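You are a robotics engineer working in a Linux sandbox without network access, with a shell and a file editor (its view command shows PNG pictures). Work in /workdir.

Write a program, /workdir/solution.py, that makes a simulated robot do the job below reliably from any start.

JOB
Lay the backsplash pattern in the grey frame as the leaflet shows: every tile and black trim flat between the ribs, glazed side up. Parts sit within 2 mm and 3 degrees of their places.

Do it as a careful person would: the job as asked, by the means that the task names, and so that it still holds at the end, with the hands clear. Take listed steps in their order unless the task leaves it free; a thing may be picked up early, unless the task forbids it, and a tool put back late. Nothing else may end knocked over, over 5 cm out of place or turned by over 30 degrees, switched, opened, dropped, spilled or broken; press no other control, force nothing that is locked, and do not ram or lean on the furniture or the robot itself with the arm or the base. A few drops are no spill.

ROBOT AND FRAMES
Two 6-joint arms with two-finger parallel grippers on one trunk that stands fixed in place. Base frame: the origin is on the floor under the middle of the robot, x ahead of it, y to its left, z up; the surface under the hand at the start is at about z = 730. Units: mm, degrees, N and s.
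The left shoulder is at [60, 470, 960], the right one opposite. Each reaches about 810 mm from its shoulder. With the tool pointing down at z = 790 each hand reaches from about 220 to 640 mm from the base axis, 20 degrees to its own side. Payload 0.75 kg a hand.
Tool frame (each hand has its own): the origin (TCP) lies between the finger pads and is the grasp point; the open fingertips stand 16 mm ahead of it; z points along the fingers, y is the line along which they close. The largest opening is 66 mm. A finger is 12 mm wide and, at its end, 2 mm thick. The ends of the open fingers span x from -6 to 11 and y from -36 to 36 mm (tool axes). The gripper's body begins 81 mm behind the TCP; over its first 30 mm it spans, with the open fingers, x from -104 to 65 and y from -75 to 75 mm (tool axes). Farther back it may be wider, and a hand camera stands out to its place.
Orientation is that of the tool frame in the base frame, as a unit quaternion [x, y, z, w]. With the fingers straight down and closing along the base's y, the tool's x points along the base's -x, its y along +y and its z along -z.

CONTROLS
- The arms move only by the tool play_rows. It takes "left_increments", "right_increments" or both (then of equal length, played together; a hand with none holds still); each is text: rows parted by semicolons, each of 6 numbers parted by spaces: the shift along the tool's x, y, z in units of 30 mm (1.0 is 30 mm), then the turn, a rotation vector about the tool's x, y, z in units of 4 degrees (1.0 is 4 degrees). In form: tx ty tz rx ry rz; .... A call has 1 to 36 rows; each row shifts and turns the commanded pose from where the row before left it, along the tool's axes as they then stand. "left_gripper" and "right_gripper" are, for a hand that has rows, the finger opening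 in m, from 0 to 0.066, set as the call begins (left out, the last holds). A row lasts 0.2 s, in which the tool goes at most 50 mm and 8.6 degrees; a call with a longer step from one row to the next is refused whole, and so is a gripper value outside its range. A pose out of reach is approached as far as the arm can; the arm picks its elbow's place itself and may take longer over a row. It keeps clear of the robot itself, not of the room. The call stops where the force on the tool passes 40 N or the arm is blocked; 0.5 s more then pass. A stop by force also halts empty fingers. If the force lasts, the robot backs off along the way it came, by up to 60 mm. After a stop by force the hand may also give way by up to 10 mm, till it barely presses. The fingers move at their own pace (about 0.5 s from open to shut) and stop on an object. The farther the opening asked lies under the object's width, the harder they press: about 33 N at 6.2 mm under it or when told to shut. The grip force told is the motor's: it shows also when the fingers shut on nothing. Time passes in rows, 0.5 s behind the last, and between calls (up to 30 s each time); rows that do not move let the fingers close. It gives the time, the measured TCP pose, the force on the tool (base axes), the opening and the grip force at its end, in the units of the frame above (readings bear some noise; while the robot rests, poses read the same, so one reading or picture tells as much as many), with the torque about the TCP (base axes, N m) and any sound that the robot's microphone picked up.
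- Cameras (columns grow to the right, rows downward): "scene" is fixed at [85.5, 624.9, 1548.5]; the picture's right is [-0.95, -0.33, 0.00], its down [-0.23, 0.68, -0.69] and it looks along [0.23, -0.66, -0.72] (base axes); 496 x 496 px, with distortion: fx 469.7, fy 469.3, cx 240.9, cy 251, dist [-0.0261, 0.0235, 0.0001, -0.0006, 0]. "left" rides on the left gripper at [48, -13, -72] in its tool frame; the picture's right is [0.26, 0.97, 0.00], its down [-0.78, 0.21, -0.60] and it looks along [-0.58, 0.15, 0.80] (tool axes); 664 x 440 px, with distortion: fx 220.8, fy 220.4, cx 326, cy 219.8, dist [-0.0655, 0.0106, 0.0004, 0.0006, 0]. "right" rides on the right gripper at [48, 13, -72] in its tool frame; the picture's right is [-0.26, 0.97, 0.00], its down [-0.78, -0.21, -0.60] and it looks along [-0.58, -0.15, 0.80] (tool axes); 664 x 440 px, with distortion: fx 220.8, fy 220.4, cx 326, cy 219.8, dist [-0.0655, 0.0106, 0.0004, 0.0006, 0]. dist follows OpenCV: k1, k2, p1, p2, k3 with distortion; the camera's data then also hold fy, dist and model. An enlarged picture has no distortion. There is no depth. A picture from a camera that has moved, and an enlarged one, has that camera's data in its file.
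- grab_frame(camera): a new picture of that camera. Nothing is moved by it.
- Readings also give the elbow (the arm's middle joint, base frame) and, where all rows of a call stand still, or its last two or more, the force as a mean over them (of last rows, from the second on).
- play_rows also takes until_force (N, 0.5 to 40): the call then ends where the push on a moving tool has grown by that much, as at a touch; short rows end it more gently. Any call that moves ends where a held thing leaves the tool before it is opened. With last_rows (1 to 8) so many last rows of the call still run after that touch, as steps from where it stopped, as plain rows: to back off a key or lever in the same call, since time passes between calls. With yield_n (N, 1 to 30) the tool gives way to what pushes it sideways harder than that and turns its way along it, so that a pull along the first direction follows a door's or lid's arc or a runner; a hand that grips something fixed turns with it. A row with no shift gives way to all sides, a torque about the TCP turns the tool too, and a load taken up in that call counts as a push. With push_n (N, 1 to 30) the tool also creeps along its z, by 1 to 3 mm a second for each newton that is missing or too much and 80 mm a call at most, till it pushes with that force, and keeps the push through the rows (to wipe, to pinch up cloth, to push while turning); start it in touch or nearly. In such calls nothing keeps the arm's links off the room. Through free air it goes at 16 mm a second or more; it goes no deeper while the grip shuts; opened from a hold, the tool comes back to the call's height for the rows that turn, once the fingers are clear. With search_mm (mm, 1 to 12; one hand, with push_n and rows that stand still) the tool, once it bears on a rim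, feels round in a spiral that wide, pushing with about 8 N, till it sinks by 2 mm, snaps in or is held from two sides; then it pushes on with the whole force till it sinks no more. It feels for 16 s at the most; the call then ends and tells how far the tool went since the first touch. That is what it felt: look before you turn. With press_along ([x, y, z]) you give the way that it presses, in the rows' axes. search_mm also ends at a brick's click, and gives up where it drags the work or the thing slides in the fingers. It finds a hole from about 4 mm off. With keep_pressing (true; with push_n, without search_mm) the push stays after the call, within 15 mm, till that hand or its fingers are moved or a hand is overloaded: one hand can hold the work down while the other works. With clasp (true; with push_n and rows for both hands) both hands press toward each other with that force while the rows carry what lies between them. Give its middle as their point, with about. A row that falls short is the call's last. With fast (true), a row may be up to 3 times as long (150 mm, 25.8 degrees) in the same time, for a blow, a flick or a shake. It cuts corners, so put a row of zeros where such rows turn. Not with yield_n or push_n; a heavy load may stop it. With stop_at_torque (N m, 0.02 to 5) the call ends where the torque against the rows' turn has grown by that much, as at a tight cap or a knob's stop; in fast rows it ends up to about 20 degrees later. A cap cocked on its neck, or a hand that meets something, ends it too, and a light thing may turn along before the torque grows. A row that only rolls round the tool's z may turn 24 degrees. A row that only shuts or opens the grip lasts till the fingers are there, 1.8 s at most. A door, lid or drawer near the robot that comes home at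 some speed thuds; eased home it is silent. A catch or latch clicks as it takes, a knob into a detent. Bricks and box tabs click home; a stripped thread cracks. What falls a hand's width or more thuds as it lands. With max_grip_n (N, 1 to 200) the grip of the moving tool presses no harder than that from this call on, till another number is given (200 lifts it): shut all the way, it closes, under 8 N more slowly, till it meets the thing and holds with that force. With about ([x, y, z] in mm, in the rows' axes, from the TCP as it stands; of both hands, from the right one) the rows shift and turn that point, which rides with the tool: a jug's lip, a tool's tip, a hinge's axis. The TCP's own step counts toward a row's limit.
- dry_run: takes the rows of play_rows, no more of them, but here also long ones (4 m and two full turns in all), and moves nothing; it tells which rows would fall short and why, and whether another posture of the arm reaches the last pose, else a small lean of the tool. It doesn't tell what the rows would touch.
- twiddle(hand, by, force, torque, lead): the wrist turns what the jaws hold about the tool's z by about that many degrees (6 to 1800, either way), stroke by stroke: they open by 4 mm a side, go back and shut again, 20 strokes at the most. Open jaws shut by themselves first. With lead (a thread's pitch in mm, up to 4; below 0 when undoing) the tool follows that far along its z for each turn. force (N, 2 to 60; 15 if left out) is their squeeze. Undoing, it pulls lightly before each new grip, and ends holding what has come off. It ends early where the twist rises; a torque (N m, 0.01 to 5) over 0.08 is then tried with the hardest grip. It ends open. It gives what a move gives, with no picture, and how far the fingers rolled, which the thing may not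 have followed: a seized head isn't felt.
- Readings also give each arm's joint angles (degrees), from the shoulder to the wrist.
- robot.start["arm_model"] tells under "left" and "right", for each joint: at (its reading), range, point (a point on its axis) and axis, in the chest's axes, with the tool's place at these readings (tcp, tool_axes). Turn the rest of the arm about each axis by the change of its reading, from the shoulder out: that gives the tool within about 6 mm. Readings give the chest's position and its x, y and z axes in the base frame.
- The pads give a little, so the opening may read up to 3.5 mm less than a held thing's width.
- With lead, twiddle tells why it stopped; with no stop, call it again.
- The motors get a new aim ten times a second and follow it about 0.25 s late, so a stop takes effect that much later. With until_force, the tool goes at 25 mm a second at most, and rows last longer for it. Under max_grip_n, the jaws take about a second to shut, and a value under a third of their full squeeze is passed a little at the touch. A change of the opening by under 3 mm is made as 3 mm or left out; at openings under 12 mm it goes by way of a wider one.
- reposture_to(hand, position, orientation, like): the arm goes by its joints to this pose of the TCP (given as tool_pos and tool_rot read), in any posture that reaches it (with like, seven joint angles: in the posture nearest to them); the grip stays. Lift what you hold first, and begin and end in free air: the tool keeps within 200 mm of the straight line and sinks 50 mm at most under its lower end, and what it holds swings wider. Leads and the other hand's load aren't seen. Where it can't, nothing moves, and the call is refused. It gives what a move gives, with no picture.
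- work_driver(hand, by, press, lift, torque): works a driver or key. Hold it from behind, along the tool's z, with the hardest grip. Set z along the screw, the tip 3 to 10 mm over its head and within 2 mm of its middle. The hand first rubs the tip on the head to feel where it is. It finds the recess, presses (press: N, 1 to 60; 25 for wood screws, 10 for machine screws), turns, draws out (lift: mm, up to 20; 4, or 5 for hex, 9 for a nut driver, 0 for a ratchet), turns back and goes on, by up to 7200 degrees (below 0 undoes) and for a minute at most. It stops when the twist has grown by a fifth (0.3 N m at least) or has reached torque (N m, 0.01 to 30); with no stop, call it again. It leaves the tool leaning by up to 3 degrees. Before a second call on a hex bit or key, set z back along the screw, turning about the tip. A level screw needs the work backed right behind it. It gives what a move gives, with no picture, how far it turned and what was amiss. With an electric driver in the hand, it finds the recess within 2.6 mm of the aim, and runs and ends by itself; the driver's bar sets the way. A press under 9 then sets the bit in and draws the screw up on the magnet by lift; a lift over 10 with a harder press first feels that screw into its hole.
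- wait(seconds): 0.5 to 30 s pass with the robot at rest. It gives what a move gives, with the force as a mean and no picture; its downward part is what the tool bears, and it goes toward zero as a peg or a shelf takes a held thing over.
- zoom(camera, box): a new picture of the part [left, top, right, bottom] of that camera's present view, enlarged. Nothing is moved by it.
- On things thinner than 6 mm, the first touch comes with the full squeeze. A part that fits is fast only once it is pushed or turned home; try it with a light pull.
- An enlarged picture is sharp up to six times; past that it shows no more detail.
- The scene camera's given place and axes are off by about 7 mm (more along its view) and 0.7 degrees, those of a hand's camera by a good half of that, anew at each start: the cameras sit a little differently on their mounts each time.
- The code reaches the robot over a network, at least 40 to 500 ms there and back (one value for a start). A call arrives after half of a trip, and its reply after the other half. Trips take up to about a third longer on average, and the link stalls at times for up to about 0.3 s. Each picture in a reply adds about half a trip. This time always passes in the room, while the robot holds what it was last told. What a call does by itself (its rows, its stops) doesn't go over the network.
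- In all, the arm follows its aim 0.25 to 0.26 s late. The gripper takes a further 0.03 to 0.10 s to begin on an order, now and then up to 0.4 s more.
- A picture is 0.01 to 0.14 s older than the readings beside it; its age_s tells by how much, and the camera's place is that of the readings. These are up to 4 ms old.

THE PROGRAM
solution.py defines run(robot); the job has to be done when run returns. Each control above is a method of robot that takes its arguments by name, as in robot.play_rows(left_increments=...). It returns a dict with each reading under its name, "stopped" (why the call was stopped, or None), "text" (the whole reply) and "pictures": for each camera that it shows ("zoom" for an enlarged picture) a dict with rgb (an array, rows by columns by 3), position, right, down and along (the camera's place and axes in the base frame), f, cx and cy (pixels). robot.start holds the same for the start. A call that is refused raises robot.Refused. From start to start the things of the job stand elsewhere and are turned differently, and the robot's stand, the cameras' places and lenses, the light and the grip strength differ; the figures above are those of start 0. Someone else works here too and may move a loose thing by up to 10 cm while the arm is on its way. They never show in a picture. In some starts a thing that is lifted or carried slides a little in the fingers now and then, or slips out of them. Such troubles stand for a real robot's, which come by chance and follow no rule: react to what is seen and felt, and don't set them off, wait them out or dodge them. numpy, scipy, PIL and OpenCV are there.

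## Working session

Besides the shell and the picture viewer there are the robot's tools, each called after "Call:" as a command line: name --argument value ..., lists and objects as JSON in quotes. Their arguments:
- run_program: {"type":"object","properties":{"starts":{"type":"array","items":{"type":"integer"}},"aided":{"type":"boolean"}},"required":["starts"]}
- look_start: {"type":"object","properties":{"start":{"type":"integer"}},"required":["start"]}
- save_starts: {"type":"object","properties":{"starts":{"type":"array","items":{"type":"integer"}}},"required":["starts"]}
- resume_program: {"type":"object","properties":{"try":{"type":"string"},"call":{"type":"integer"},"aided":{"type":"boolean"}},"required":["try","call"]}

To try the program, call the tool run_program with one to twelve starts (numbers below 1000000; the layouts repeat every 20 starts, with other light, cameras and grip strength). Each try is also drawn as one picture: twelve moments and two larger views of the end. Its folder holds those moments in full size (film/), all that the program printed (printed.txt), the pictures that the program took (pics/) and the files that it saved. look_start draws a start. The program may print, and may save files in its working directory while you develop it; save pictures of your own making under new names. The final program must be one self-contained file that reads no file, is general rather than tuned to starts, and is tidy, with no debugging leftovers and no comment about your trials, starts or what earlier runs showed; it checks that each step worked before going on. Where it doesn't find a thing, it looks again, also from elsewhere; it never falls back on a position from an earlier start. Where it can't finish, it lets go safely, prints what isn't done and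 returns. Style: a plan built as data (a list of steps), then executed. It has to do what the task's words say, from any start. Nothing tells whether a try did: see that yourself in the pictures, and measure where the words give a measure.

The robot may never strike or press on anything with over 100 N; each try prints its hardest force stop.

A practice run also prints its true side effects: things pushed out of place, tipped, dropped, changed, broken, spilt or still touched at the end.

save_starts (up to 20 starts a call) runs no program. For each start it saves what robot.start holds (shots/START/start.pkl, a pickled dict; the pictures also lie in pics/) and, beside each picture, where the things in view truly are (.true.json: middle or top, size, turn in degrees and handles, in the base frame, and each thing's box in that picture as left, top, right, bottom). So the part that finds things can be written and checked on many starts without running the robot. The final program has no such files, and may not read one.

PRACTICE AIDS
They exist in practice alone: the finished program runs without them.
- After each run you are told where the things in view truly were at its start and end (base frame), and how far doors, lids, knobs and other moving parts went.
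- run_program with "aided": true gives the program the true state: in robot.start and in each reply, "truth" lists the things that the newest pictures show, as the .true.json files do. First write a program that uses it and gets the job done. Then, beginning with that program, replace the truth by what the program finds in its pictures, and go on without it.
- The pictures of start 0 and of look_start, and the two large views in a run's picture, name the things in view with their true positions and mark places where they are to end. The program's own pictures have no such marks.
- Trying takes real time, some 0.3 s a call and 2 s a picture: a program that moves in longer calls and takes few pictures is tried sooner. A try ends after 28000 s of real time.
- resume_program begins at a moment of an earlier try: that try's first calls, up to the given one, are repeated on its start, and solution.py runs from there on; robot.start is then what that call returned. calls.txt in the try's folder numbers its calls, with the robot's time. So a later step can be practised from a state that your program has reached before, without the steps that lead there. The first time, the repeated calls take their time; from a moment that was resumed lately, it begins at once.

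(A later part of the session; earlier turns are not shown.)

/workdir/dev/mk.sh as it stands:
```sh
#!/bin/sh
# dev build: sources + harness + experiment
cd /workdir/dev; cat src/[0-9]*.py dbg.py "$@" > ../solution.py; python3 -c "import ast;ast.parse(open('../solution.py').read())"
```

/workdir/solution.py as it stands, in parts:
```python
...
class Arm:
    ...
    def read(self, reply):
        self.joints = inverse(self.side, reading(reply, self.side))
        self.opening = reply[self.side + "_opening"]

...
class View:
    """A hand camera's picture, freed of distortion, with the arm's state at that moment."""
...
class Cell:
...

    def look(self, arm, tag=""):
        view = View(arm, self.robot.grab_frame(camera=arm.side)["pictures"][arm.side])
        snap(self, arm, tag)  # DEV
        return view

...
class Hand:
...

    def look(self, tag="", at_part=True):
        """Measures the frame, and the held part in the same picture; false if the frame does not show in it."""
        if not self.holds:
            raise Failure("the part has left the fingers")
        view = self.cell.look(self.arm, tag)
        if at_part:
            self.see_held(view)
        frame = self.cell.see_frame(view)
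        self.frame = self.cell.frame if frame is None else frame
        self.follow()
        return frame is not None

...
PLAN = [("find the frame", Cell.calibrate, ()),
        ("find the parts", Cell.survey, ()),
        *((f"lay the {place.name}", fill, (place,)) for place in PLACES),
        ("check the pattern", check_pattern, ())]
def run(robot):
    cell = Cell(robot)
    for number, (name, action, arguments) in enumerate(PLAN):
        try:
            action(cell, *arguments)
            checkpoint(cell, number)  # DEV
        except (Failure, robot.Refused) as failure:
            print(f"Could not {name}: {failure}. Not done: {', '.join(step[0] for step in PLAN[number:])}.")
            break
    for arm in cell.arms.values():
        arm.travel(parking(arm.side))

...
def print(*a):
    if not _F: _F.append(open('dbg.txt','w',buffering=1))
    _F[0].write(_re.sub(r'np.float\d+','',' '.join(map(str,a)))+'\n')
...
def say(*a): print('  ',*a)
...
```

```bash
cd /workdir/dev; cat > fin.py <<'EOF'
# builds the final file from the sources
import glob,re,ast
s=''.join(open(f).read() for f in sorted(glob.glob('/workdir/dev/src/[0-9]*.py')))
s='\n'.join(l for l in s.split('\n') if not l.endswith('# DEV'))
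s=s.replace('def look(self, arm, tag="")','def look(self, arm)').replace('def look(self, tag="", at_part=True)','def look(self, at_part=True)')
s=s.replace('self.cell.look(self.arm, tag)','self.cell.look(self.arm)')
s=re.sub(r'\.look\(([\w.]+), "\w+"\)',r'.look(\1)',s)
s=re.sub(r'\.look\("\w+", ',r'.look(',s)
s=re.sub(r'\.look\("\w+"\)',r'.look()',s)
s=s.replace('''        view = View(arm, self.robot.grab_frame(camera=arm.side)["pictures"][arm.side])
        return view''','''        return View(arm, self.robot.grab_frame(camera=arm.side)["pictures"][arm.side])''')
s=s.replace('''    for number, (name, action, arguments) in enumerate(PLAN):''','''    for number, (name, action, arguments) in enumerate(PLAN):''')
s=re.sub(r'\n{4,}','\n\n\n',s)
s=re.sub(r'([^\n])\n\n(def |class |@dataclass|# ------)',r'\1\n\n\n\2',s)
s=re.sub(r'(# -{20,}[^\n]*)\n\n\n',r'\1\n\n',s)
s=s.rstrip('\n')+'\n'
ast.parse(s)
assert 'say(' not in s and 'DEV' not in s and 'tag' not in re.sub(r'stage','',s), [l for l in s.split('\n') if 'say(' in l or 'tag' in l.replace('stage','')]
import sys
open(sys.argv[1] if len(sys.argv)>1 else '/workdir/solution.py','w').write(s)
print(len(s.split('\n')),'lines; long:',[i+1 for i,l in enumerate(s.split('\n')) if len(l)>120])
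EOF
python3 fin.py /tmp/final.py; python3 -m pyflakes /tmp/final.py 2>&1 | head; ./mk.sh; cat dig.py
```

```text
1882 lines; long: [472, 690, 732, 816, 838, 997, 1135, 1163, 1608, 1803]
python3.13: No module named pyflakes
import sys,glob,re
for d in sorted(glob.glob(f'/workdir/runs/{int(sys.argv[1]):03d}_start{sys.argv[2] if len(sys.argv)>2 else "*"}')):
    L=open((glob.glob(d+'/dbg.txt')+[d+'/printed.txt'])[0]).read().split('\n');print('==',d.split('/')[-1],[l for l in L if l.startswith('calls')],[l for l in L if l.startswith('checkpoint')][-1:])
    out=[];place=None
    for l in L:
        l=re.sub(r'np.float\d+','',l)
        if l.startswith('   STEP'):
            m=re.match(r'   STEP (.*?) (lay|put_down|stand_up|shove) (\w+) (\S+) call (\d+)',l);name=m[1].replace(' tile at row ',' r').replace(', column ','c')
            if name!=place: out.append([name]);place=name
            out[-1].append(f'{m[2]}:{m[3][0]}@{m[5]}')
        elif l.startswith('   [stopped]'): out and out[-1].append('SLIP!' if 'held thing' in l else 'STOP!')
        elif l and not l.startswith(('   ','checkpoint','calls')): (out[-1] if out else print(l) or []).append('<'+('drop' if 'INJECTED' in l else 'slip' if 'held thing' in l or 'on its way: stopped in row' in l and 'force' not in l else l[l.find(':')+1:][:60].strip())+'>' if not l.startswith('Could') else '<<'+l[:100]+'>>')
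    for o in out:
        acts=[a.split(':')[0] for a in o[1:]]
        normal=(['lay'],['put_down','lay']) if 'trim' not in o[0] else (['lay','shove'],['put_down','lay','shove'])
        if acts not in normal: print('  ',' '.join(o))
```

Call:
run_program --starts '[102,103,104,105,106,107,108,109,112,113,114,117]' --aided true

```text
start 102: the program ran to its end; ended at 1015 s after 747 calls; force stops 0; side effects: none; picture: runs/026_start102/film.png
truly, at the start (base frame, mm): setting frame middle [455.0, 90.0, 750.0], turned -90.0 degrees; long tile middle [405.0, 329.0, 748.0], turned 3.0 degrees; long tile middle [405.0, 495.0, 748.0], turned -2.0 degrees; long tile middle [523.0, 412.0, 748.0], turned 0.0 degrees; long tile middle [287.0, 329.0, 748.0], turned 2.0 degrees; square tile middle [445.0, -235.0, 748.0], turned -93.0 degrees; long tile middle [405.0, 412.0, 748.0], turned 3.0 degrees; long tile middle [523.0, 329.0, 748.0], turned -2.0 degrees; long tile middle [287.0, 412.0, 748.0], turned 0.0 degrees; long tile middle [537.0, 497.0, 748.0], turned -7.0 degrees; square tile middle [365.0, -315.0, 748.0], turned -93.0 degrees; square tile middle [268.0, -226.0, 748.0], turned 174.0 degrees; square tile middle [445.0, -315.0, 748.0], turned -92.0 degrees; square tile middle [525.0, -235.0, 748.0], turned -90.0 degrees; square tile middle [285.0, -315.0, 748.0], turned -88.0 degrees; square tile middle [525.0, -315.0, 748.0], turned -93.0 degrees
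truly, at the end (base frame, mm): setting frame middle [455.0, 90.0, 750.0], turned -90.0 degrees; long tile middle [383.0, 138.0, 760.0], turned -90.0 degrees; long tile middle [407.0, 66.0, 760.0], turned 0.0 degrees; long tile middle [407.0, 210.0, 760.0], turned 0.0 degrees; long tile middle [383.0, -6.0, 760.0], turned -90.0 degrees; square tile middle [432.0, 162.0, 760.0], turned 0.0 degrees; long tile middle [480.0, 186.0, 760.0], turned -90.0 degrees; long tile middle [455.0, 114.0, 760.0], turned 0.0 degrees; long tile middle [455.0, -30.0, 760.0], turned 180.0 degrees; long tile middle [479.0, 42.0, 760.0], turned -90.0 degrees; square tile middle [431.0, 18.0, 760.0], turned -90.0 degrees; square tile middle [527.0, -30.0, 760.0], turned -90.0 degrees; square tile middle [527.0, 66.0, 760.0], turned -91.0 degrees; square tile middle [527.0, 18.0, 760.0], turned -90.0 degrees; square tile middle [527.0, 210.0, 760.0], turned 1.0 degrees; long trim middle [560.0, 89.0, 764.0], turned -90.0 degrees
calls 747 s 1276

start 103: the program ran to its end; ended at 1025 s after 732 calls; force stops 0; side effects: none; picture: runs/026_start103/film.png
truly, at the start (base frame, mm): setting frame middle [405.0, 40.0, 750.0], turned -90.0 degrees; long tile middle [355.0, 279.0, 748.0], turned 3.0 degrees; long tile middle [355.0, 445.0, 748.0], turned -2.0 degrees; long tile middle [473.0, 362.0, 748.0], turned 0.0 degrees; long tile middle [237.0, 279.0, 748.0], turned 2.0 degrees; square tile middle [407.0, -271.0, 748.0], turned -122.0 degrees; long tile middle [355.0, 362.0, 748.0], turned 3.0 degrees; long tile middle [473.0, 279.0, 748.0], turned -2.0 degrees; long tile middle [237.0, 362.0, 748.0], turned 0.0 degrees; long tile middle [473.0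, 445.0, 748.0], turned 2.0 degrees; square tile middle [315.0, -365.0, 748.0], turned -93.0 degrees; square tile middle [235.0, -285.0, 748.0], turned -87.0 degrees; square tile middle [395.0, -365.0, 748.0], turned -92.0 degrees; square tile middle [475.0, -285.0, 748.0], turned -90.0 degrees; square tile middle [235.0, -365.0, 748.0], turned -88.0 degrees; square tile middle [475.0, -365.0, 748.0], turned -93.0 degrees
truly, at the end (base frame, mm): setting frame middle [405.0, 40.0, 750.0], turned -90.0 degrees; long tile middle [429.0, -8.0, 760.0], turned -90.0 degrees; long tile middle [357.0, 160.0, 760.0], turned 0.0 degrees; long tile middle [357.0, 16.0, 760.0], turned 0.0 degrees; long tile middle [333.0, -56.0, 760.0], turned -90.0 degrees; square tile middle [381.0, 112.0, 760.0], turned -90.0 degrees; long tile middle [333.0, 88.0, 760.0], turned -89.0 degrees; long tile middle [405.0, 64.0, 760.0], turned 0.0 degrees; long tile middle [405.0, -80.0, 760.0], turned -180.0 degrees; long tile middle [429.0, 136.0, 760.0], turned -90.0 degrees; square tile middle [381.0, -32.0, 760.0], turned 0.0 degrees; square tile middle [477.0, -80.0, 760.0], turned 0.0 degrees; square tile middle [477.0, -32.0, 760.0], turned -90.0 degrees; square tile middle [477.0, 160.0, 760.0], turned 90.0 degrees; square tile middle [477.0, 16.0, 760.0], turned -90.0 degrees; square tile middle [477.0, 112.0, 760.0], turned 0.0 degrees
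calls 732 s 1299

start 104: the program ran to its end; ended at 451 s after 292 calls; force stops 0; side effects: none; picture: runs/026_start104/film.png
truly, at the start (base frame, mm): setting frame middle [555.0, 90.0, 750.0], turned -90.0 degrees; long tile middle [505.0, 329.0, 748.0], turned 3.0 degrees; long tile middle [505.0, 495.0, 748.0], turned -2.0 degrees; long tile middle [635.0, 408.0, 748.0], turned -167.0 degrees; long tile middle [387.0, 329.0, 748.0], turned 2.0 degrees; square tile middle [551.0, -255.0, 748.0], turned -5.0 degrees; long tile middle [505.0, 412.0, 748.0], turned 3.0 degrees; long tile middle [623.0, 329.0, 748.0], turned -2.0 degrees; long tile middle [387.0, 412.0, 748.0], turned 0.0 degrees; long tile middle [623.0, 495.0, 748.0], turned 2.0 degrees; square tile middle [465.0, -315.0, 748.0], turned -93.0 degrees; square tile middle [393.0, -247.0, 748.0], turned 46.0 degrees; square tile middle [539.0, -323.0, 748.0], turned -6.0 degrees; square tile middle [625.0, -235.0, 748.0], turned -90.0 degrees; square tile middle [385.0, -315.0, 748.0], turned -88.0 degrees; square tile middle [625.0, -315.0, 748.0], turned -93.0 degrees
truly, at the end (base frame, mm): setting frame middle [554.0, 91.0, 750.0], turned -90.0 degrees; long tile middle [505.0, 329.0, 748.0], turned 3.0 degrees; long tile middle [505.0, 495.0, 748.0], turned -2.0 degrees; long tile middle [635.0, 408.0, 748.0], turned -167.0 degrees; long tile middle [387.0, 329.0, 748.0], turned 2.0 degrees; square tile middle [551.0, -255.0, 748.0], turned -5.0 degrees; long tile middle [505.0, 412.0, 748.0], turned 3.0 degrees; long tile middle [623.0, 329.0, 748.0], turned -2.0 degrees; long tile middle [387.0, 412.0, 748.0], turned 0.0 degrees; long tile middle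 [623.0, 495.0, 748.0], turned 2.0 degrees; square tile middle [465.0, -315.0, 748.0], turned -93.0 degrees; square tile middle [626.0, 210.0, 760.0], turned 180.0 degrees; square tile middle [626.0, 162.0, 760.0], turned 0.0 degrees; square tile middle [625.0, -235.0, 748.0], turned -90.0 degrees; square tile middle [626.0, 115.0, 760.0], turned -90.0 degrees; square tile middle [620.0, 19.0, 763.0], turned 1.0 degrees
calls 292 s 587

start 105: the program ran to its end; ended at 1089 s after 726 calls; force stops 0; side effects: none; picture: runs/026_start105/film.png
truly, at the start (base frame, mm): setting frame middle [455.0, 40.0, 750.0], turned -90.0 degrees; long tile middle [405.0, 279.0, 748.0], turned 3.0 degrees; long tile middle [405.0, 445.0, 748.0], turned -2.0 degrees; long tile middle [523.0, 362.0, 748.0], turned 0.0 degrees; long tile middle [306.0, 274.0, 748.0], turned 88.0 degrees; square tile middle [445.0, -285.0, 748.0], turned -93.0 degrees; long tile middle [405.0, 362.0, 748.0], turned 3.0 degrees; long tile middle [523.0, 279.0, 748.0], turned -2.0 degrees; long tile middle [285.0, 376.0, 748.0], turned 177.0 degrees; long tile middle [523.0, 445.0, 748.0], turned 2.0 degrees; square tile middle [365.0, -365.0, 748.0], turned -93.0 degrees; square tile middle [289.0, -275.0, 748.0], turned 176.0 degrees; square tile middle [445.0, -365.0, 748.0], turned -92.0 degrees; square tile middle [540.0, -277.0, 748.0], turned -132.0 degrees; square tile middle [285.0, -365.0, 748.0], turned -88.0 degrees; square tile middle [525.0, -365.0, 748.0], turned -93.0 degrees
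truly, at the end (base frame, mm): setting frame middle [455.0, 40.0, 750.0], turned -90.0 degrees; long tile middle [383.0, 88.0, 760.0], turned -90.0 degrees; long tile middle [407.0, 16.0, 760.0], turned 0.0 degrees; long tile middle [407.0, 160.0, 760.0], turned 0.0 degrees; long tile middle [383.0, -56.0, 760.0], turned 90.0 degrees; square tile middle [431.0, 112.0, 760.0], turned 0.0 degrees; long tile middle [479.0, -8.0, 760.0], turned -90.0 degrees; long tile middle [455.0, 64.0, 760.0], turned 0.0 degrees; long tile middle [455.0, -80.0, 760.0], turned 0.0 degrees; square tile middle [431.0, -32.0, 760.0], turned 0.0 degrees; square tile middle [527.0, 16.0, 760.0], turned 180.0 degrees; square tile middle [527.0, -80.0, 760.0], turned -90.0 degrees; square tile middle [527.0, -32.0, 760.0], turned -90.0 degrees; square tile middle [527.0, 160.0, 760.0], turned -90.0 degrees; long trim middle [560.0, 40.0, 764.0], turned -90.0 degrees; short trim middle [456.0, -113.0, 764.0], turned 0.0 degrees
calls 726 s 1309

start 106: the program ran to its end; ended at 1183 s after 813 calls; force stops 0; side effects: none; picture: runs/026_start106/film.png
truly, at the start (base frame, mm): setting frame middle [405.0, -60.0, 750.0], turned -90.0 degrees; long tile middle [355.0, 179.0, 748.0], turned 3.0 degrees; long tile middle [355.0, 345.0, 748.0], turned -2.0 degrees; long tile middle [473.0, 262.0, 748.0], turned 0.0 degrees; long tile middle [237.0, 179.0, 748.0], turned 2.0 degrees; square tile middle [395.0, -385.0, 748.0], turned -93.0 degrees; long tile middle [355.0, 262.0, 748.0], turned 3.0 degrees; long tile middle [473.0, 179.0, 748.0], turned -2.0 degrees; long tile middle [237.0, 262.0, 748.0], turned 0.0 degrees; long tile middle [462.0, 356.0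, 748.0], turned -87.0 degrees; square tile middle [315.0, -465.0, 748.0], turned -93.0 degrees; square tile middle [235.0, -385.0, 748.0], turned -87.0 degrees; square tile middle [382.0, -474.0, 748.0], turned 114.0 degrees; square tile middle [475.0, -385.0, 748.0], turned -90.0 degrees; square tile middle [235.0, -465.0, 748.0], turned -88.0 degrees; square tile middle [475.0, -465.0, 748.0], turned -93.0 degrees
truly, at the end (base frame, mm): setting frame middle [405.0, -60.0, 750.0], turned -90.0 degrees; long tile middle [429.0, 36.0, 760.0], turned -90.0 degrees; long tile middle [357.0, -83.0, 760.0], turned 180.0 degrees; long tile middle [357.0, 60.0, 760.0], turned 0.0 degrees; long tile middle [333.0, -156.0, 760.0], turned 90.0 degrees; square tile middle [381.0, 12.0, 760.0], turned 0.0 degrees; long tile middle [333.0, -12.0, 760.0], turned -89.0 degrees; long tile middle [405.0, -35.0, 760.0], turned 0.0 degrees; long tile middle [405.0, -179.0, 760.0], turned 0.0 degrees; long tile middle [429.0, -108.0, 760.0], turned -90.0 degrees; square tile middle [381.0, -132.0, 760.0], turned 0.0 degrees; square tile middle [477.0, -180.0, 760.0], turned 0.0 degrees; square tile middle [477.0, -131.0, 760.0], turned 180.0 degrees; square tile middle [477.0, 60.0, 760.0], turned 0.0 degrees; square tile middle [477.0, -83.0, 760.0], turned 0.0 degrees; square tile middle [477.0, 12.0, 760.0], turned -90.0 degrees
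calls 813 s 1461

start 107: the program ran to its end; ended at 376 s after 276 calls; force stops 0; side effects: none; picture: runs/026_start107/film.png
truly, at the start (base frame, mm): setting frame middle [555.0, 90.0, 750.0], turned -90.0 degrees; long tile middle [505.0, 329.0, 748.0], turned 3.0 degrees; long tile middle [505.0, 495.0, 748.0], turned -2.0 degrees; long tile middle [623.0, 412.0, 748.0], turned 0.0 degrees; long tile middle [387.0, 329.0, 748.0], turned 2.0 degrees; square tile middle [545.0, -235.0, 748.0], turned -93.0 degrees; long tile middle [505.0, 412.0, 748.0], turned 3.0 degrees; long tile middle [623.0, 329.0, 748.0], turned -2.0 degrees; long tile middle [387.0, 412.0, 748.0], turned 0.0 degrees; long tile middle [623.0, 495.0, 748.0], turned 2.0 degrees; square tile middle [465.0, -315.0, 748.0], turned -93.0 degrees; square tile middle [370.0, -230.0, 748.0], turned -27.0 degrees; square tile middle [545.0, -315.0, 748.0], turned -92.0 degrees; square tile middle [625.0, -235.0, 748.0], turned -90.0 degrees; square tile middle [385.0, -315.0, 748.0], turned -88.0 degrees; square tile middle [625.0, -315.0, 748.0], turned -93.0 degrees
truly, at the end (base frame, mm): setting frame middle [555.0, 90.0, 750.0], turned -90.0 degrees; long tile middle [505.0, 329.0, 748.0], turned 3.0 degrees; long tile middle [505.0, 495.0, 748.0], turned -2.0 degrees; long tile middle [623.0, 412.0, 748.0], turned 0.0 degrees; long tile middle [387.0, 329.0, 748.0], turned 2.0 degrees; square tile middle [545.0, -235.0, 748.0], turned -93.0 degrees; long tile middle [505.0, 412.0, 748.0], turned 3.0 degrees; long tile middle [623.0, 329.0, 748.0], turned -2.0 degrees; long tile middle [387.0, 412.0, 748.0], turned 0.0 degrees; long tile middle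 [623.0, 495.0, 748.0], turned 2.0 degrees; square tile middle [465.0, -315.0, 748.0], turned -93.0 degrees; square tile middle [627.0, 210.0, 760.0], turned 1.0 degrees; square tile middle [627.0, 162.0, 760.0], turned -90.0 degrees; square tile middle [625.0, -235.0, 748.0], turned -90.0 degrees; square tile middle [626.0, 114.0, 760.0], turned -90.0 degrees; square tile middle [622.0, 19.0, 763.0], turned 0.0 degrees
calls 276 s 479

start 108: the program ran to its end; ended at 1381 s after 751 calls; force stops 0; side effects: none; picture: runs/026_start108/film.png
truly, at the start (base frame, mm): setting frame middle [405.0, 40.0, 750.0], turned -90.0 degrees; long tile middle [355.0, 279.0, 748.0], turned 3.0 degrees; long tile middle [339.0, 459.0, 748.0], turned -97.0 degrees; long tile middle [468.0, 381.0, 748.0], turned 1.0 degrees; long tile middle [237.0, 279.0, 748.0], turned 2.0 degrees; square tile middle [395.0, -285.0, 748.0], turned -93.0 degrees; long tile middle [355.0, 362.0, 748.0], turned 3.0 degrees; long tile middle [473.0, 279.0, 748.0], turned -2.0 degrees; long tile middle [237.0, 362.0, 748.0], turned 0.0 degrees; long tile middle [473.0, 445.0, 748.0], turned 2.0 degrees; square tile middle [315.0, -365.0, 748.0], turned -93.0 degrees; square tile middle [235.0, -285.0, 748.0], turned -87.0 degrees; square tile middle [395.0, -365.0, 748.0], turned -92.0 degrees; square tile middle [475.0, -285.0, 748.0], turned -90.0 degrees; square tile middle [235.0, -365.0, 748.0], turned -88.0 degrees; square tile middle [475.0, -365.0, 748.0], turned -93.0 degrees
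truly, at the end (base frame, mm): setting frame middle [405.0, 40.0, 750.0], turned -90.0 degrees; long tile middle [429.0, -8.0, 760.0], turned -90.0 degrees; long tile middle [406.0, -80.0, 760.0], turned 0.0 degrees; long tile middle [357.0, 160.0, 760.0], turned 0.0 degrees; long tile middle [334.0, -56.0, 760.0], turned -90.0 degrees; square tile middle [381.0, 112.0, 760.0], turned -1.0 degrees; long tile middle [333.0, 88.0, 760.0], turned -91.0 degrees; long tile middle [406.0, 64.0, 760.0], turned 0.0 degrees; long tile middle [358.0, 16.0, 760.0], turned 0.0 degrees; long tile middle [429.0, 136.0, 760.0], turned -90.0 degrees; square tile middle [381.0, -32.0, 760.0], turned 0.0 degrees; square tile middle [477.0, -80.0, 760.0], turned 0.0 degrees; square tile middle [478.0, -32.0, 760.0], turned -90.0 degrees; square tile middle [477.0, 160.0, 760.0], turned 90.0 degrees; square tile middle [477.0, 16.0, 760.0], turned -90.0 degrees; square tile middle [477.0, 112.0, 760.0], turned 0.0 degrees
calls 751 s 1602

start 109: the program ran to its end; ended at 1271 s after 699 calls; force stops 0; side effects: none; picture: runs/026_start109/film.png
truly, at the start (base frame, mm): setting frame middle [505.0, 40.0, 750.0], turned -90.0 degrees; long tile middle [455.0, 279.0, 748.0], turned 3.0 degrees; long tile middle [455.0, 445.0, 748.0], turned -2.0 degrees; long tile middle [573.0, 362.0, 748.0], turned 0.0 degrees; long tile middle [337.0, 279.0, 748.0], turned 2.0 degrees; square tile middle [495.0, -285.0, 748.0], turned -93.0 degrees; long tile middle [455.0, 362.0, 748.0], turned 3.0 degrees; long tile middle [589.0, 280.0, 748.0], turned -167.0 degrees; long tile middle [337.0, 362.0, 748.0], turned 0.0 degrees; long tile middle [581.0,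 442.0, 748.0], turned -33.0 degrees; square tile middle [415.0, -365.0, 748.0], turned -93.0 degrees; square tile middle [335.0, -285.0, 748.0], turned -87.0 degrees; square tile middle [495.0, -365.0, 748.0], turned -92.0 degrees; square tile middle [575.0, -285.0, 748.0], turned -90.0 degrees; square tile middle [335.0, -365.0, 748.0], turned -88.0 degrees; square tile middle [575.0, -365.0, 748.0], turned -93.0 degrees
truly, at the end (base frame, mm): setting frame middle [505.0, 40.0, 750.0], turned -90.0 degrees; long tile middle [529.0, 136.0, 760.0], turned -90.0 degrees; long tile middle [457.0, 160.0, 760.0], turned 0.0 degrees; long tile middle [505.0, 64.0, 760.0], turned 0.0 degrees; long tile middle [433.0, -56.0, 760.0], turned -90.0 degrees; square tile middle [481.0, 111.0, 760.0], turned 0.0 degrees; long tile middle [433.0, 88.0, 760.0], turned -90.0 degrees; long tile middle [457.0, 15.0, 760.0], turned 180.0 degrees; long tile middle [505.0, -80.0, 760.0], turned 179.0 degrees; long tile middle [529.0, -9.0, 760.0], turned -90.0 degrees; square tile middle [481.0, -32.0, 760.0], turned 0.0 degrees; square tile middle [577.0, 64.0, 760.0], turned -90.0 degrees; square tile middle [577.0, 112.0, 760.0], turned -90.0 degrees; square tile middle [577.0, 16.0, 760.0], turned -90.0 degrees; square tile middle [577.0, -80.0, 760.0], turned -90.0 degrees; square tile middle [577.0, -32.0, 760.0], turned -90.0 degrees
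calls 699 s 1498

start 112: the program ran to its end; ended at 983 s after 729 calls; force stops 0; side effects: none; picture: runs/026_start112/film.png
truly, at the start (base frame, mm): setting frame middle [455.0, -10.0, 750.0], turned -90.0 degrees; long tile middle [405.0, 229.0, 748.0], turned 3.0 degrees; long tile middle [405.0, 395.0, 748.0], turned -2.0 degrees; long tile middle [523.0, 312.0, 748.0], turned 0.0 degrees; long tile middle [287.0, 229.0, 748.0], turned 2.0 degrees; square tile middle [451.0, -329.0, 748.0], turned -106.0 degrees; long tile middle [405.0, 312.0, 748.0], turned 3.0 degrees; long tile middle [537.0, 221.0, 748.0], turned -159.0 degrees; long tile middle [287.0, 312.0, 748.0], turned 0.0 degrees; long tile middle [523.0, 395.0, 748.0], turned 2.0 degrees; square tile middle [365.0, -415.0, 748.0], turned -93.0 degrees; square tile middle [277.0, -351.0, 748.0], turned -99.0 degrees; square tile middle [445.0, -415.0, 748.0], turned -92.0 degrees; square tile middle [543.0, -344.0, 748.0], turned 177.0 degrees; square tile middle [285.0, -415.0, 748.0], turned -88.0 degrees; square tile middle [533.0, -425.0, 748.0], turned -158.0 degrees
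truly, at the end (base frame, mm): setting frame middle [455.0, -10.0, 750.0], turned -90.0 degrees; long tile middle [383.0, 38.0, 760.0], turned -90.0 degrees; long tile middle [407.0, 110.0, 760.0], turned 0.0 degrees; long tile middle [455.0, 14.0, 760.0], turned 0.0 degrees; long tile middle [383.0, -106.0, 760.0], turned -90.0 degrees; square tile middle [431.0, 62.0, 760.0], turned 1.0 degrees; long tile middle [479.0, -58.0, 760.0], turned -90.0 degrees; long tile middle [455.0, -130.0, 760.0], turned 0.0 degrees; long tile middle [407.0, -34.0, 760.0], turned 180.0 degrees; long tile middle [479.0, 86.0, 760.0], turned -90.0 degrees; square tile middle [431.0, -82.0, 760.0], turned 0.0 degrees; square tile middle [527.0, -34.0, 760.0], turned -90.0 degrees; square tile middle [527.0, -82.0, 760.0], turned -90.0 degrees; square tile middle [527.0, 14.0, 760.0], turned -180.0 degrees; square tile middle [527.0, -130.0, 760.0], turned 0.0 degrees; square tile middle [527.0, 62.0, 760.0], turned -180.0 degrees
calls 729 s 1270

start 113: the program ran to its end; ended at 1282 s after 926 calls; force stops 0; side effects: none; picture: runs/026_start113/film.png
truly, at the start (base frame, mm): setting frame middle [555.0, 40.0, 750.0], turned -90.0 degrees; long tile middle [505.0, 279.0, 748.0], turned 3.0 degrees; long tile middle [505.0, 445.0, 748.0], turned -2.0 degrees; long tile middle [623.0, 362.0, 748.0], turned 0.0 degrees; long tile middle [387.0, 279.0, 748.0], turned 2.0 degrees; square tile middle [545.0, -285.0, 748.0], turned -93.0 degrees; long tile middle [505.0, 362.0, 748.0], turned 3.0 degrees; long tile middle [623.0, 279.0, 748.0], turned -2.0 degrees; long tile middle [387.0, 362.0, 748.0], turned 0.0 degrees; long tile middle [605.0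, 452.0, 748.0], turned -71.0 degrees; square tile middle [464.0, -378.0, 748.0], turned -155.0 degrees; square tile middle [385.0, -285.0, 748.0], turned -87.0 degrees; square tile middle [545.0, -365.0, 748.0], turned -92.0 degrees; square tile middle [625.0, -285.0, 748.0], turned -90.0 degrees; square tile middle [385.0, -365.0, 748.0], turned -88.0 degrees; square tile middle [614.0, -383.0, 748.0], turned -72.0 degrees
truly, at the end (base frame, mm): setting frame middle [555.0, 40.0, 750.0], turned -90.0 degrees; long tile middle [579.0, 136.0, 760.0], turned -90.0 degrees; long tile middle [556.0, 64.0, 760.0], turned 0.0 degrees; long tile middle [555.0, -80.0, 760.0], turned -180.0 degrees; long tile middle [483.0, -56.0, 760.0], turned -90.0 degrees; square tile middle [531.0, -32.0, 760.0], turned -89.0 degrees; long tile middle [483.0, 88.0, 760.0], turned -90.0 degrees; long tile middle [508.0, 16.0, 760.0], turned 0.0 degrees; long tile middle [507.0, 160.0, 760.0], turned 0.0 degrees; long tile middle [579.0, -8.0, 760.0], turned -90.0 degrees; square tile middle [531.0, 112.0, 760.0], turned 0.0 degrees; square tile middle [627.0, 160.0, 760.0], turned 0.0 degrees; square tile middle [627.0, 112.0, 760.0], turned -90.0 degrees; square tile middle [628.0, -80.0, 760.0], turned -90.0 degrees; square tile middle [627.0, 64.0, 760.0], turned -90.0 degrees; square tile middle [627.0, -32.0, 760.0], turned -90.0 degrees
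calls 926 s 1612

start 114: the program ran to its end; ended at 1509 s after 832 calls; force stops 0; side effects: none; picture: runs/026_start114/film.png
truly, at the start (base frame, mm): setting frame middle [505.0, 40.0, 750.0], turned -90.0 degrees; long tile middle [455.0, 279.0, 748.0], turned 3.0 degrees; long tile middle [455.0, 445.0, 748.0], turned -2.0 degrees; long tile middle [573.0, 362.0, 748.0], turned 0.0 degrees; long tile middle [337.0, 279.0, 748.0], turned 2.0 degrees; square tile middle [495.0, -285.0, 748.0], turned -93.0 degrees; long tile middle [455.0, 362.0, 748.0], turned 3.0 degrees; long tile middle [573.0, 279.0, 748.0], turned -2.0 degrees; long tile middle [337.0, 362.0, 748.0], turned 0.0 degrees; long tile middle [573.0, 445.0, 748.0], turned 2.0 degrees; square tile middle [415.0, -365.0, 748.0], turned -93.0 degrees; square tile middle [335.0, -285.0, 748.0], turned -87.0 degrees; square tile middle [495.0, -365.0, 748.0], turned -92.0 degrees; square tile middle [575.0, -285.0, 748.0], turned -90.0 degrees; square tile middle [331.0, -378.0, 748.0], turned -144.0 degrees; square tile middle [575.0, -365.0, 748.0], turned -93.0 degrees
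truly, at the end (base frame, mm): setting frame middle [505.0, 40.0, 750.0], turned -90.0 degrees; long tile middle [529.0, 135.0, 760.0], turned -90.0 degrees; long tile middle [457.0, 16.0, 760.0], turned -180.0 degrees; long tile middle [457.0, 159.0, 760.0], turned 0.0 degrees; long tile middle [433.0, -56.0, 760.0], turned -90.0 degrees; square tile middle [481.0, 111.0, 760.0], turned 0.0 degrees; long tile middle [529.0, -8.0, 760.0], turned -90.0 degrees; long tile middle [505.0, 64.0, 760.0], turned 0.0 degrees; long tile middle [505.0, -80.0, 760.0], turned 180.0 degrees; long tile middle [433.0, 88.0, 760.0], turned -90.0 degrees; square tile middle [481.0, -32.0, 760.0], turned -90.0 degrees; square tile middle [577.0, 64.0, 760.0], turned -90.0 degrees; square tile middle [577.0, 112.0, 760.0], turned -90.0 degrees; square tile middle [577.0, 16.0, 760.0], turned -90.0 degrees; square tile middle [577.0, -32.0, 760.0], turned -90.0 degrees; square tile middle [577.0, 160.0, 760.0], turned 0.0 degrees
calls 832 s 1730

start 117: the program ran to its end; ended at 520 s after 320 calls; force stops 0; side effects: none; picture: runs/026_start117/film.png
truly, at the start (base frame, mm): setting frame middle [555.0, 40.0, 750.0], turned -90.0 degrees; long tile middle [505.0, 279.0, 748.0], turned 3.0 degrees; long tile middle [505.0, 445.0, 748.0], turned -2.0 degrees; long tile middle [623.0, 362.0, 748.0], turned 0.0 degrees; long tile middle [387.0, 279.0, 748.0], turned 2.0 degrees; square tile middle [564.0, -278.0, 748.0], turned -171.0 degrees; long tile middle [505.0, 362.0, 748.0], turned 3.0 degrees; long tile middle [623.0, 279.0, 748.0], turned -2.0 degrees; long tile middle [387.0, 362.0, 748.0], turned 0.0 degrees; long tile middle [623.0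, 445.0, 748.0], turned 2.0 degrees; square tile middle [468.0, -375.0, 748.0], turned -43.0 degrees; square tile middle [367.0, -294.0, 748.0], turned 127.0 degrees; square tile middle [545.0, -365.0, 748.0], turned -92.0 degrees; square tile middle [645.0, -278.0, 748.0], turned -98.0 degrees; square tile middle [385.0, -365.0, 748.0], turned -88.0 degrees; square tile middle [625.0, -365.0, 748.0], turned -93.0 degrees
truly, at the end (base frame, mm): setting frame middle [555.0, 40.0, 750.0], turned -90.0 degrees; long tile middle [505.0, 279.0, 748.0], turned 3.0 degrees; long tile middle [505.0, 445.0, 748.0], turned -2.0 degrees; long tile middle [623.0, 362.0, 748.0], turned 0.0 degrees; long tile middle [387.0, 279.0, 748.0], turned 2.0 degrees; square tile middle [564.0, -278.0, 748.0], turned -171.0 degrees; long tile middle [505.0, 362.0, 748.0], turned 3.0 degrees; long tile middle [623.0, 279.0, 748.0], turned -2.0 degrees; long tile middle [387.0, 362.0, 748.0], turned 0.0 degrees; long tile middle [623.0, 445.0, 748.0], turned 2.0 degrees; square tile middle [468.0, -375.0, 748.0], turned -43.0 degrees; square tile middle [626.0, 65.0, 760.0], turned -180.0 degrees; square tile middle [626.0, 112.0, 760.0], turned -90.0 degrees; square tile middle [640.0, 17.0, 772.0], turned 4.0 degrees; square tile middle [621.0, 15.0, 763.0], turned 4.0 degrees; square tile middle [625.0, -365.0, 748.0], turned -93.0 degrees
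calls 320 s 683
```

```bash
cd /workdir/dev; sed -i 's/(lay|put_down|stand_up|shove)/(lay|put_down|stand_up|shove|clear_away)/' dig.py; python3 dig.py 26
```

```text
== 026_start102 ['calls 747 real s 1276 robot s 1015.2'] ['checkpoint 22 call 745']
== 026_start103 ['calls 732 real s 1299 robot s 1025.1'] ['checkpoint 22 call 730']
   left trim lay:l@502 <the part is no longer where it was seen> put_down:r@526 lay:l@542 shove:l@569
== 026_start104 ['calls 292 real s 587 robot s 450.8'] ['checkpoint 5 call 205']
   white square r1c5 put_down:r@205 lay:l@220 <<Could not lay the white square tile at row 1, column 5: there is no such part within reach. Not done>>
== 026_start105 ['calls 726 real s 1309 robot s 1089.3'] ['checkpoint 22 call 724']
== 026_start106 ['calls 813 real s 1461 robot s 1182.7'] ['checkpoint 22 call 811']
   left trim lay:r@601 lay:l@627 shove:l@650
== 026_start107 ['calls 276 real s 479 robot s 375.9'] ['checkpoint 5 call 199']
   white square r1c5 put_down:r@199 lay:l@220 <<Could not lay the white square tile at row 1, column 5: there is no such part within reach. Not done>>
== 026_start108 ['calls 751 real s 1602 robot s 1381.0'] ['checkpoint 22 call 749']
   left trim put_down:r@525 <the part is not where it should be> put_down:r@541 lay:l@557 shove:l@584
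== 026_start109 ['calls 699 real s 1498 robot s 1271.2'] ['checkpoint 22 call 697']
== 026_start112 ['calls 729 real s 1270 robot s 983.4'] ['checkpoint 22 call 727']
   near trim lay:r@591 SLIP! <slip> lay:r@616 SLIP! <slip> lay:r@639 shove:r@661
== 026_start113 ['calls 926 real s 1612 robot s 1281.8'] ['checkpoint 22 call 924']
   white square r1c2 put_down:r@98 lay:l@119 shove:l@163
   green long r3c1 lay:l@424 SLIP! <slip> put_down:l@445 SLIP! <slip> lay:l@466
   white long r4c5 lay:l@661 <the part is no longer where it was seen> lay:l@677
== 026_start114 ['calls 832 real s 1730 robot s 1508.9'] ['checkpoint 22 call 830']
   white square r1c2 put_down:r@77 lay:l@94 SLIP! <slip> shove:l@129
   yellow square r3c5 lay:r@442 SLIP! <slip> shove:l@474
   left trim put_down:r@617 lay:l@634 SLIP! <slip> lay:l@658 shove:l@682
== 026_start117 ['calls 320 real s 683 robot s 519.3'] ['checkpoint 4 call 171']
   blue square r1c4 put_down:r@171 lay:l@186 put_down:r@219 lay:l@238 <<Could not lay the blue square tile at row 1, column 4: there is no such part within reach. Not done:>>
```

```bash
cd /workdir/runs; for s in 104 107; do echo == $s; awk '/STEP white square tile at row 1, column 5 lay/{p=1} p' 026_start$s/dbg.txt | cut -c1-220 | head -60; done
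```

```text
== 104
   STEP white square tile at row 1, column 5 lay left 35/0/0/5.0 call 220 (array([-1,  1]), 21, 0, (3.5))
   frame left 329 336 moved [ 0.28 -0.26  0.13 -0.18  0.13 -0.15]
   part 80 84 moved [ 0.67  2.77  0.73 -0.28  1.93 -0.11] 126.0
   frame left 274 289 moved [ 0.2   0.27 -0.23 -0.14  0.15 -0.06]
   part 62 84 moved [ 0.58  0.4  -0.61  0.03 -0.54  0.09] 66.0
   grasp miss [-0.75 -1.41 -0.44  0.06  0.08  0.14]
   held 50 60 moved [-1.35 -0.14  0.3  -0.39 -2.6  -0.65] 43.8
   held 31 60 moved [-0.12 -0.1   0.05  0.22  0.17  0.17] 43.8
   frame left 133 134 moved [ 0.09  0.18 -0.24 -0.11 -0.03  0.1 ]
   gap above [4.77 3.53 9.29]
   held 37 60 moved [ 0.05  0.01 -0.06 -0.23 -0.12 -0.04] 43.8
   frame left 111 122 moved [-0.15  0.11 -0.02 -0.07  0.    0.14]
   gap landed [3.78 4.34 1.53] [-0.62 -0.27 -0.19] [ 0.08 -0.38 -1.13 -0.04 -0.13  0.32]
   gap [0.76 1.84 2.81] aimed [0.78 1.34 0.8 ] [-0.02 -0.   -0.12] [-0.05 -2.57  0.13  0.71 -0.49 -0.29]
   gap [-1.57  1.21  3.21] aimed [-0.7 -0.7  0.8] [-0.25 -0.24 -0.25] [ 0.23 -2.34 -0.4   0.2  -0.14  0.34]
   gap [-1.36  1.56  2.82] aimed [-1.5 -0.7  0. ] [-0.49 -0.26 -0.31] [ 0.13 -0.29 -1.1   0.01  0.22  0.18]
   gap [-0.39  1.26  3.43] aimed [-1.5 -1.5 -0.8] [-0.2  -0.56 -0.53] [ 0.23 -0.43 -0.94  0.02 -0.11  0.39]
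   gap [-0.7   2.28  1.49] aimed [-0.59 -2.3  -1.6 ] [-0.3  -0.68 -1.19] [ 0.4  -0.33 -0.29 -0.86  0.72  0.31]
   gap [-2.3   0.96  3.84] aimed [-0.9 -3.1 -0.4] [-0.48 -0.37 -0.83] [ 0.35 -2.08 -0.7  -0.32  0.6   0.22]
   gap [-2.79  1.2   3.63] aimed [-1.5 -1.9  0.8] [-0.39 -0.15 -0.64] [ 0.25 -0.13 -1.4   0.04  0.34  0.  ]
   gap [-1.46  1.09  4.06] aimed [-1.5 -2.7  0. ] [-0.57 -0.33 -0.47] [ 0.23 -0.31 -0.86  0.59  0.15 -0.08]
   gap [-0.43  3.23  1.4 ] aimed [ 1.2  1.2 -0.8] [-0.56 -0.08 -0.41] [ 0.16  0.12 -2.03  0.08  0.71  0.18]
   gap [-0.   4.3  0.5] aimed [-0.63  0.23  0.  ] [-0.33 -0.6  -1.05] [ 0.3  -0.    0.1  -0.09  0.71  0.01]
   gap above [ 4.96  5.05 10.48]
   held 35 60 moved [-0.1  -0.01  0.06 -0.08  0.2  -0.03] 43.8
   frame left 113 124 moved [-0.48  0.06  0.09 -0.04  0.03  0.14]
   gap landed [4.27 2.8  1.52] [ 0.02  0.08 -0.26] [-0.03 -0.33 -1.15  0.13  0.32  0.24]
   gap [0.41 1.6  2.6 ] aimed [ 1.27 -0.2   0.8 ] [-0.11  0.05 -0.32] [ 0.1  -2.28 -0.07  0.49  0.01 -0.32]
   gap [-0.86  1.77  2.87] aimed [-0.2 -0.7  0.8] [-0.27 -0.1  -0.16] [ 0.39 -2.33  0.03  0.25  0.06  0.13]
   gap [-1.59  1.18  3.46] aimed [-1.06 -1.5   0.  ] [-0.27 -0.2  -0.19] [ 0.43 -2.2  -0.    0.1   0.01  0.24]
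   gap [-1.5   1.15  3.15] aimed [-1.5 -1.1 -0.8] [-0.25 -0.33 -0.82] [ 0.34  0.18 -0.58 -0.06  0.74 -0.1 ]
   gap [-1.52  1.23  3.28] aimed [-1.5 -1.9 -1.6] [-0.56 -0.27 -0.04] [ 0.38  0.01 -1.21 -0.19  0.51  0.33]
   gap [-0.69  1.49  2.21] aimed [-1.5 -2.7 -2.4] [-0.07 -0.64 -1.19] [ 0.53 -0.19  0.17 -0.41  0.43  0.2 ]
   gap [-0.77  1.53  2.31] aimed [-0.89 -3.5  -0.8 ] [-0.04 -0.61 -1.3 ] [ 0.62 -0.14  0.19 -0.98  0.98  0.04]
   gap [-5.56  1.19  3.76] aimed [-0.97 -3.9   0.8 ] [-0.24  0.18 -0.25] [ 0.78 -1.97 -0.42 -0.2   0.34  0.35]
   frame left 244 270 moved [-0.48  0.82  0.63  0.16 -0.2   0.04]
   locate square [((2.63), 84, 84, 0)] [-6.34  0.23  2.6  -0.08  6.66  0.6 ]
   SEAT white square tile at row 1, column 5 [6.68 0.38 5.26] [-6.3   0.16  2.63 -0.08  6.66  0.58] [0.56 0.42 0.52 0.78 0.49 0.52] TRUE [-6.  0.  3.] yaw 1 tilt 8 frame [554.0, 91.0] -90.0
   frame left 272 279 moved [-0.8   0.25 -0.21  0.12 -0.16  0.05]
   locate square [((1.83), 61, 84, 0)] [-5.03 -1.12  1.22  1.13  5.63  2.5 ]
   frame left 265 314 moved [-0.62  0.37  0.07  0.01 -0.03  0.02]
   locate square [((1.57), 63, 84, 0)] [-1.81  1.19  1.37 -0.67  1.02 -1.77]
   SEAT white square tile at row 1, column 5 [7.04 0.49 5.54] [-6.61 -0.19  2.78  0.35  6.66  0.74] [0.67 0.44 0.4  0.61 0.4  0.62] TRUE [-6.  0.  3.] yaw 1 tilt 8 frame [554.0, 91.0] -90.0
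   frame left 702 870 moved [-0.49  1.01  0.53  0.11  0.06 -0.03]
   locate square [((1.75), 28, 58, 0)] [-2.12  4.25 -5.57  2.42 20.69 -3.8 ]
   locate square [((1.39), 31, 55, 0)] [  5.44   9.54  -6.03  -1.17 -16.3   -5.7 ]
   locate square [((1.25), 21, 84, 0)] [-4.47  0.01 -0.05  0.01 -0.   -3.81]
   locate square [((2.66), 84, 84, 0)] [-1.78  0.12 -0.26  0.36  6.67  0.36]
   frame left 358 399 moved [ 0.12  0.19 -0.09  0.02 -0.13  0.02]
   locate square [((2.61), 79, 84, 0)] [ 0.11 -0.15 -0.27 -0.17 -0.17  0.09]
   frame left 305 377 moved [-0.74 -0.1  -0.18 -0.03 -0.06 -0.03]
   locate square [((2.29), 72, 84, 0)] [-0.38  0.03  0.23  0.06  0.13 -0.22]
      found white square 0 [618.75  22.84 767.1    0.18   6.64   1.11]
   survey missing {} 20
   frame left 701 867 moved [-0.36  0.1   0.71  0.07  0.07 -0.03]
   locate square [((1.42), 32, 60, 0)] [ 6.26  2.85 -4.18 17.88  0.88 -1.41]
   locate square [((2.42), 84, 84, 0)] [ 0.5   1.14 -0.6   6.8  -0.15 -1.2 ]
   frame left 355 390 moved [ 0.03  0.03 -0.11  0.05 -0.13 -0.  ]
   locate square [((2.29), 80, 84, 0)] [-0.25  0.36  0.02 -0.23  0.01  0.08]
   frame left 304 374 moved [-0.69  0.07 -0.15 -0.02 -0.1  -0.08]
== 107
   STEP white square tile at row 1, column 5 lay left 38/0/0/5.0 call 220 (array([-1,  1]), 21, 0, (3.5))
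   frame left 342 345 moved [ 0.24  0.12 -0.25 -0.07  0.07 -0.07]
   part 84 84 moved [-0.6   0.98  0.36 -0.4  -0.95 -0.35] 224.0
   frame left 291 311 moved [ 0.3   0.14 -0.3  -0.07  0.05 -0.05]
   part 75 84 moved [ 3.31  0.14 -0.74  0.45  2.59  0.24] 56.0
   grasp miss [-0.63 -1.08 -0.16  0.03 -0.14 -0.25]
   held 54 61 moved [-2.38 -0.31 -0.18 -0.22 -3.18 -0.16] 43.8
   held 32 61 moved [-0.03 -0.04  0.02  0.18  0.03  0.08] 43.8
   frame left 153 161 moved [-0.11  0.32  0.07 -0.14 -0.02  0.17]
   gap above [4.91 3.92 9.25]
   held 37 60 moved [ 0.37 -0.01 -0.26 -0.03 -0.18  0.04] 43.8
   frame left 118 125 moved [-0.63  0.35  0.16 -0.13 -0.02  0.14]
   gap landed [4.47 3.65 1.35] [-0.15 -0.09  0.  ] [ 0.01 -0.19 -0.61  0.3   0.21 -0.04]
   gap [0.4  3.22 1.03] aimed [1.47 0.65 0.8 ] [-0.08  0.2  -0.13] [ 0.17 -2.47 -0.01  0.43 -0.11 -0.18]
   gap [-0.73  2.95  1.78] aimed [-0.2   0.22  0.8 ] [-0.18  0.1  -0.17] [ 0.22 -2.43 -0.    0.42 -0.01 -0.17]
   gap [-2.24  2.45  2.96] aimed [-0.93 -0.85  0.8 ] [-0.18  0.1  -0.15] [ 0.31 -2.22 -0.19  0.34 -0.08 -0.03]
   gap [-3.61  2.39  2.93] aimed [-1.5  -0.95  0.8 ] [-0.3   0.07 -0.18] [ 0.35 -1.93 -0.81  0.11  0.34  0.31]
   gap above [ 2.83  3.81 10.18]
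   held 32 61 moved [ 0.29 -0.11 -0.2   0.06 -0.17  0.04] 43.8
   frame left 121 129 moved [-0.36  0.01  0.01 -0.11 -0.03  0.14]
   gap landed [4.1  5.49 1.8 ] [-0.24 -0.19 -0.25] [ 0.2  -0.24 -1.63 -0.09  0.37  0.19]
   gap [0.54 3.43 1.17] aimed [1.1  2.49 0.8 ] [-0.24  0.08  0.31] [ 0.26 -2.2  -0.61 -0.17  0.27  0.59]
   gap [-1.57  2.7   2.42] aimed [-0.7   0.43  0.8 ] [-0.31 -0.    0.18] [ 0.3  -2.14 -0.53 -0.22  0.26  0.62]
   gap [-2.98  2.38  2.77] aimed [-1.5 -0.3  0.8] [ 0.04 -0.14 -0.23] [ 0.45 -2.05 -0.7  -0.73  0.28  0.95]
   gap [-3.7   2.44  2.98] aimed [-1.5  -1.42  0.  ] [-0.09  0.17 -0.2 ] [ 0.48 -2.08 -0.33 -0.15 -0.1   0.35]
   frame left 253 265 moved [-0.18  0.05 -0.18  0.15 -0.2  -0.02]
   locate square [((2.9), 84, 84, 0)] [-4.98  0.66  2.53 -0.18  6.2  -0.21]
   SEAT white square tile at row 1, column 5 [5.22 0.78 5.01] [-5.01  0.69  2.5  -0.18  6.2  -0.21] [0.58 0.43 0.51 0.76 0.46 0.53] TRUE [-5.  1.  3.] yaw 0 tilt 7 frame [555.0, 90.0] -90.0
   frame left 283 288 moved [-0.28  0.05  0.01  0.12 -0.19 -0.  ]
   locate square [((2.99), 84, 84, 0)] [-4.72  0.25  2.18  0.09  5.98  0.05]
   frame left 267 302 moved [-0.58  0.02 -0.38  0.03 -0.05 -0.04]
   locate square [((2.91), 79, 84, 0)] [-0.87  0.07  0.5   0.09  0.08  0.08]
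   SEAT white square tile at row 1, column 5 [5.75 0.45 5.09] [-5.58  0.4   2.64  0.18  6.07  0.12] [0.67 0.43 0.41 0.49 0.32 0.45] TRUE [-5.  1.  3.] yaw 0 tilt 7 frame [555.0, 90.0] -90.0
   frame left 782 871 moved [-0.92 -0.79  0.42  0.08  0.11 -0.06]
   locate square [((3.0), 84, 84, 0)] [ 0.39 -1.71 -0.05  5.91 -0.24  0.03]
   frame left 329 365 moved [-0.23  0.33  0.15  0.08 -0.25  0.03]
   locate square [((2.89), 84, 84, 0)] [-0.74 -1.38 -1.07  0.09 -0.14  0.41]
   frame left 315 373 moved [-0.32  0.3  -0.28 -0.01 -0.12 -0.03]
   locate square [((2.57), 77, 84, 0)] [ 0.24  0.64  0.3   0.12  0.09 -0.23]
      found white square 0 [626.73  16.29 767.36   5.05   4.57  90.11]
   survey missing {} 20
   frame left 787 869 moved [-0.18 -0.53  0.41  0.1   0.09  0.03]
   locate square [((3.0), 84, 84, 0)] [ 0.3  -2.2  -0.59  5.69 -0.29 -0.36]
   frame left 327 356 moved [ 0.15  0.24 -0.06  0.08 -0.23  0.06]
   locate square [((2.97), 83, 84, 0)] [-0.69 -1.39 -0.66  0.21 -0.03  0.18]
   frame left 307 363 moved [-0.36  0.25 -0.55 -0.03 -0.12  0.  ]
   locate square [((2.69), 77, 84, 0)] [ 0.35  0.62  0.45  0.27  0.1  -0.18]
      found white square 0 [626.72  16.35 767.57   5.     4.69  90.1 ]
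   survey missing {} 20
Could not lay the white square tile at row 1, column 5: there is no such part within reach. Not done: lay the white square tile at row 1, column 5, lay the blue square tile at row 1, column 6, lay the green long tile at 
calls 276 real s 479 robot s 375.9
```

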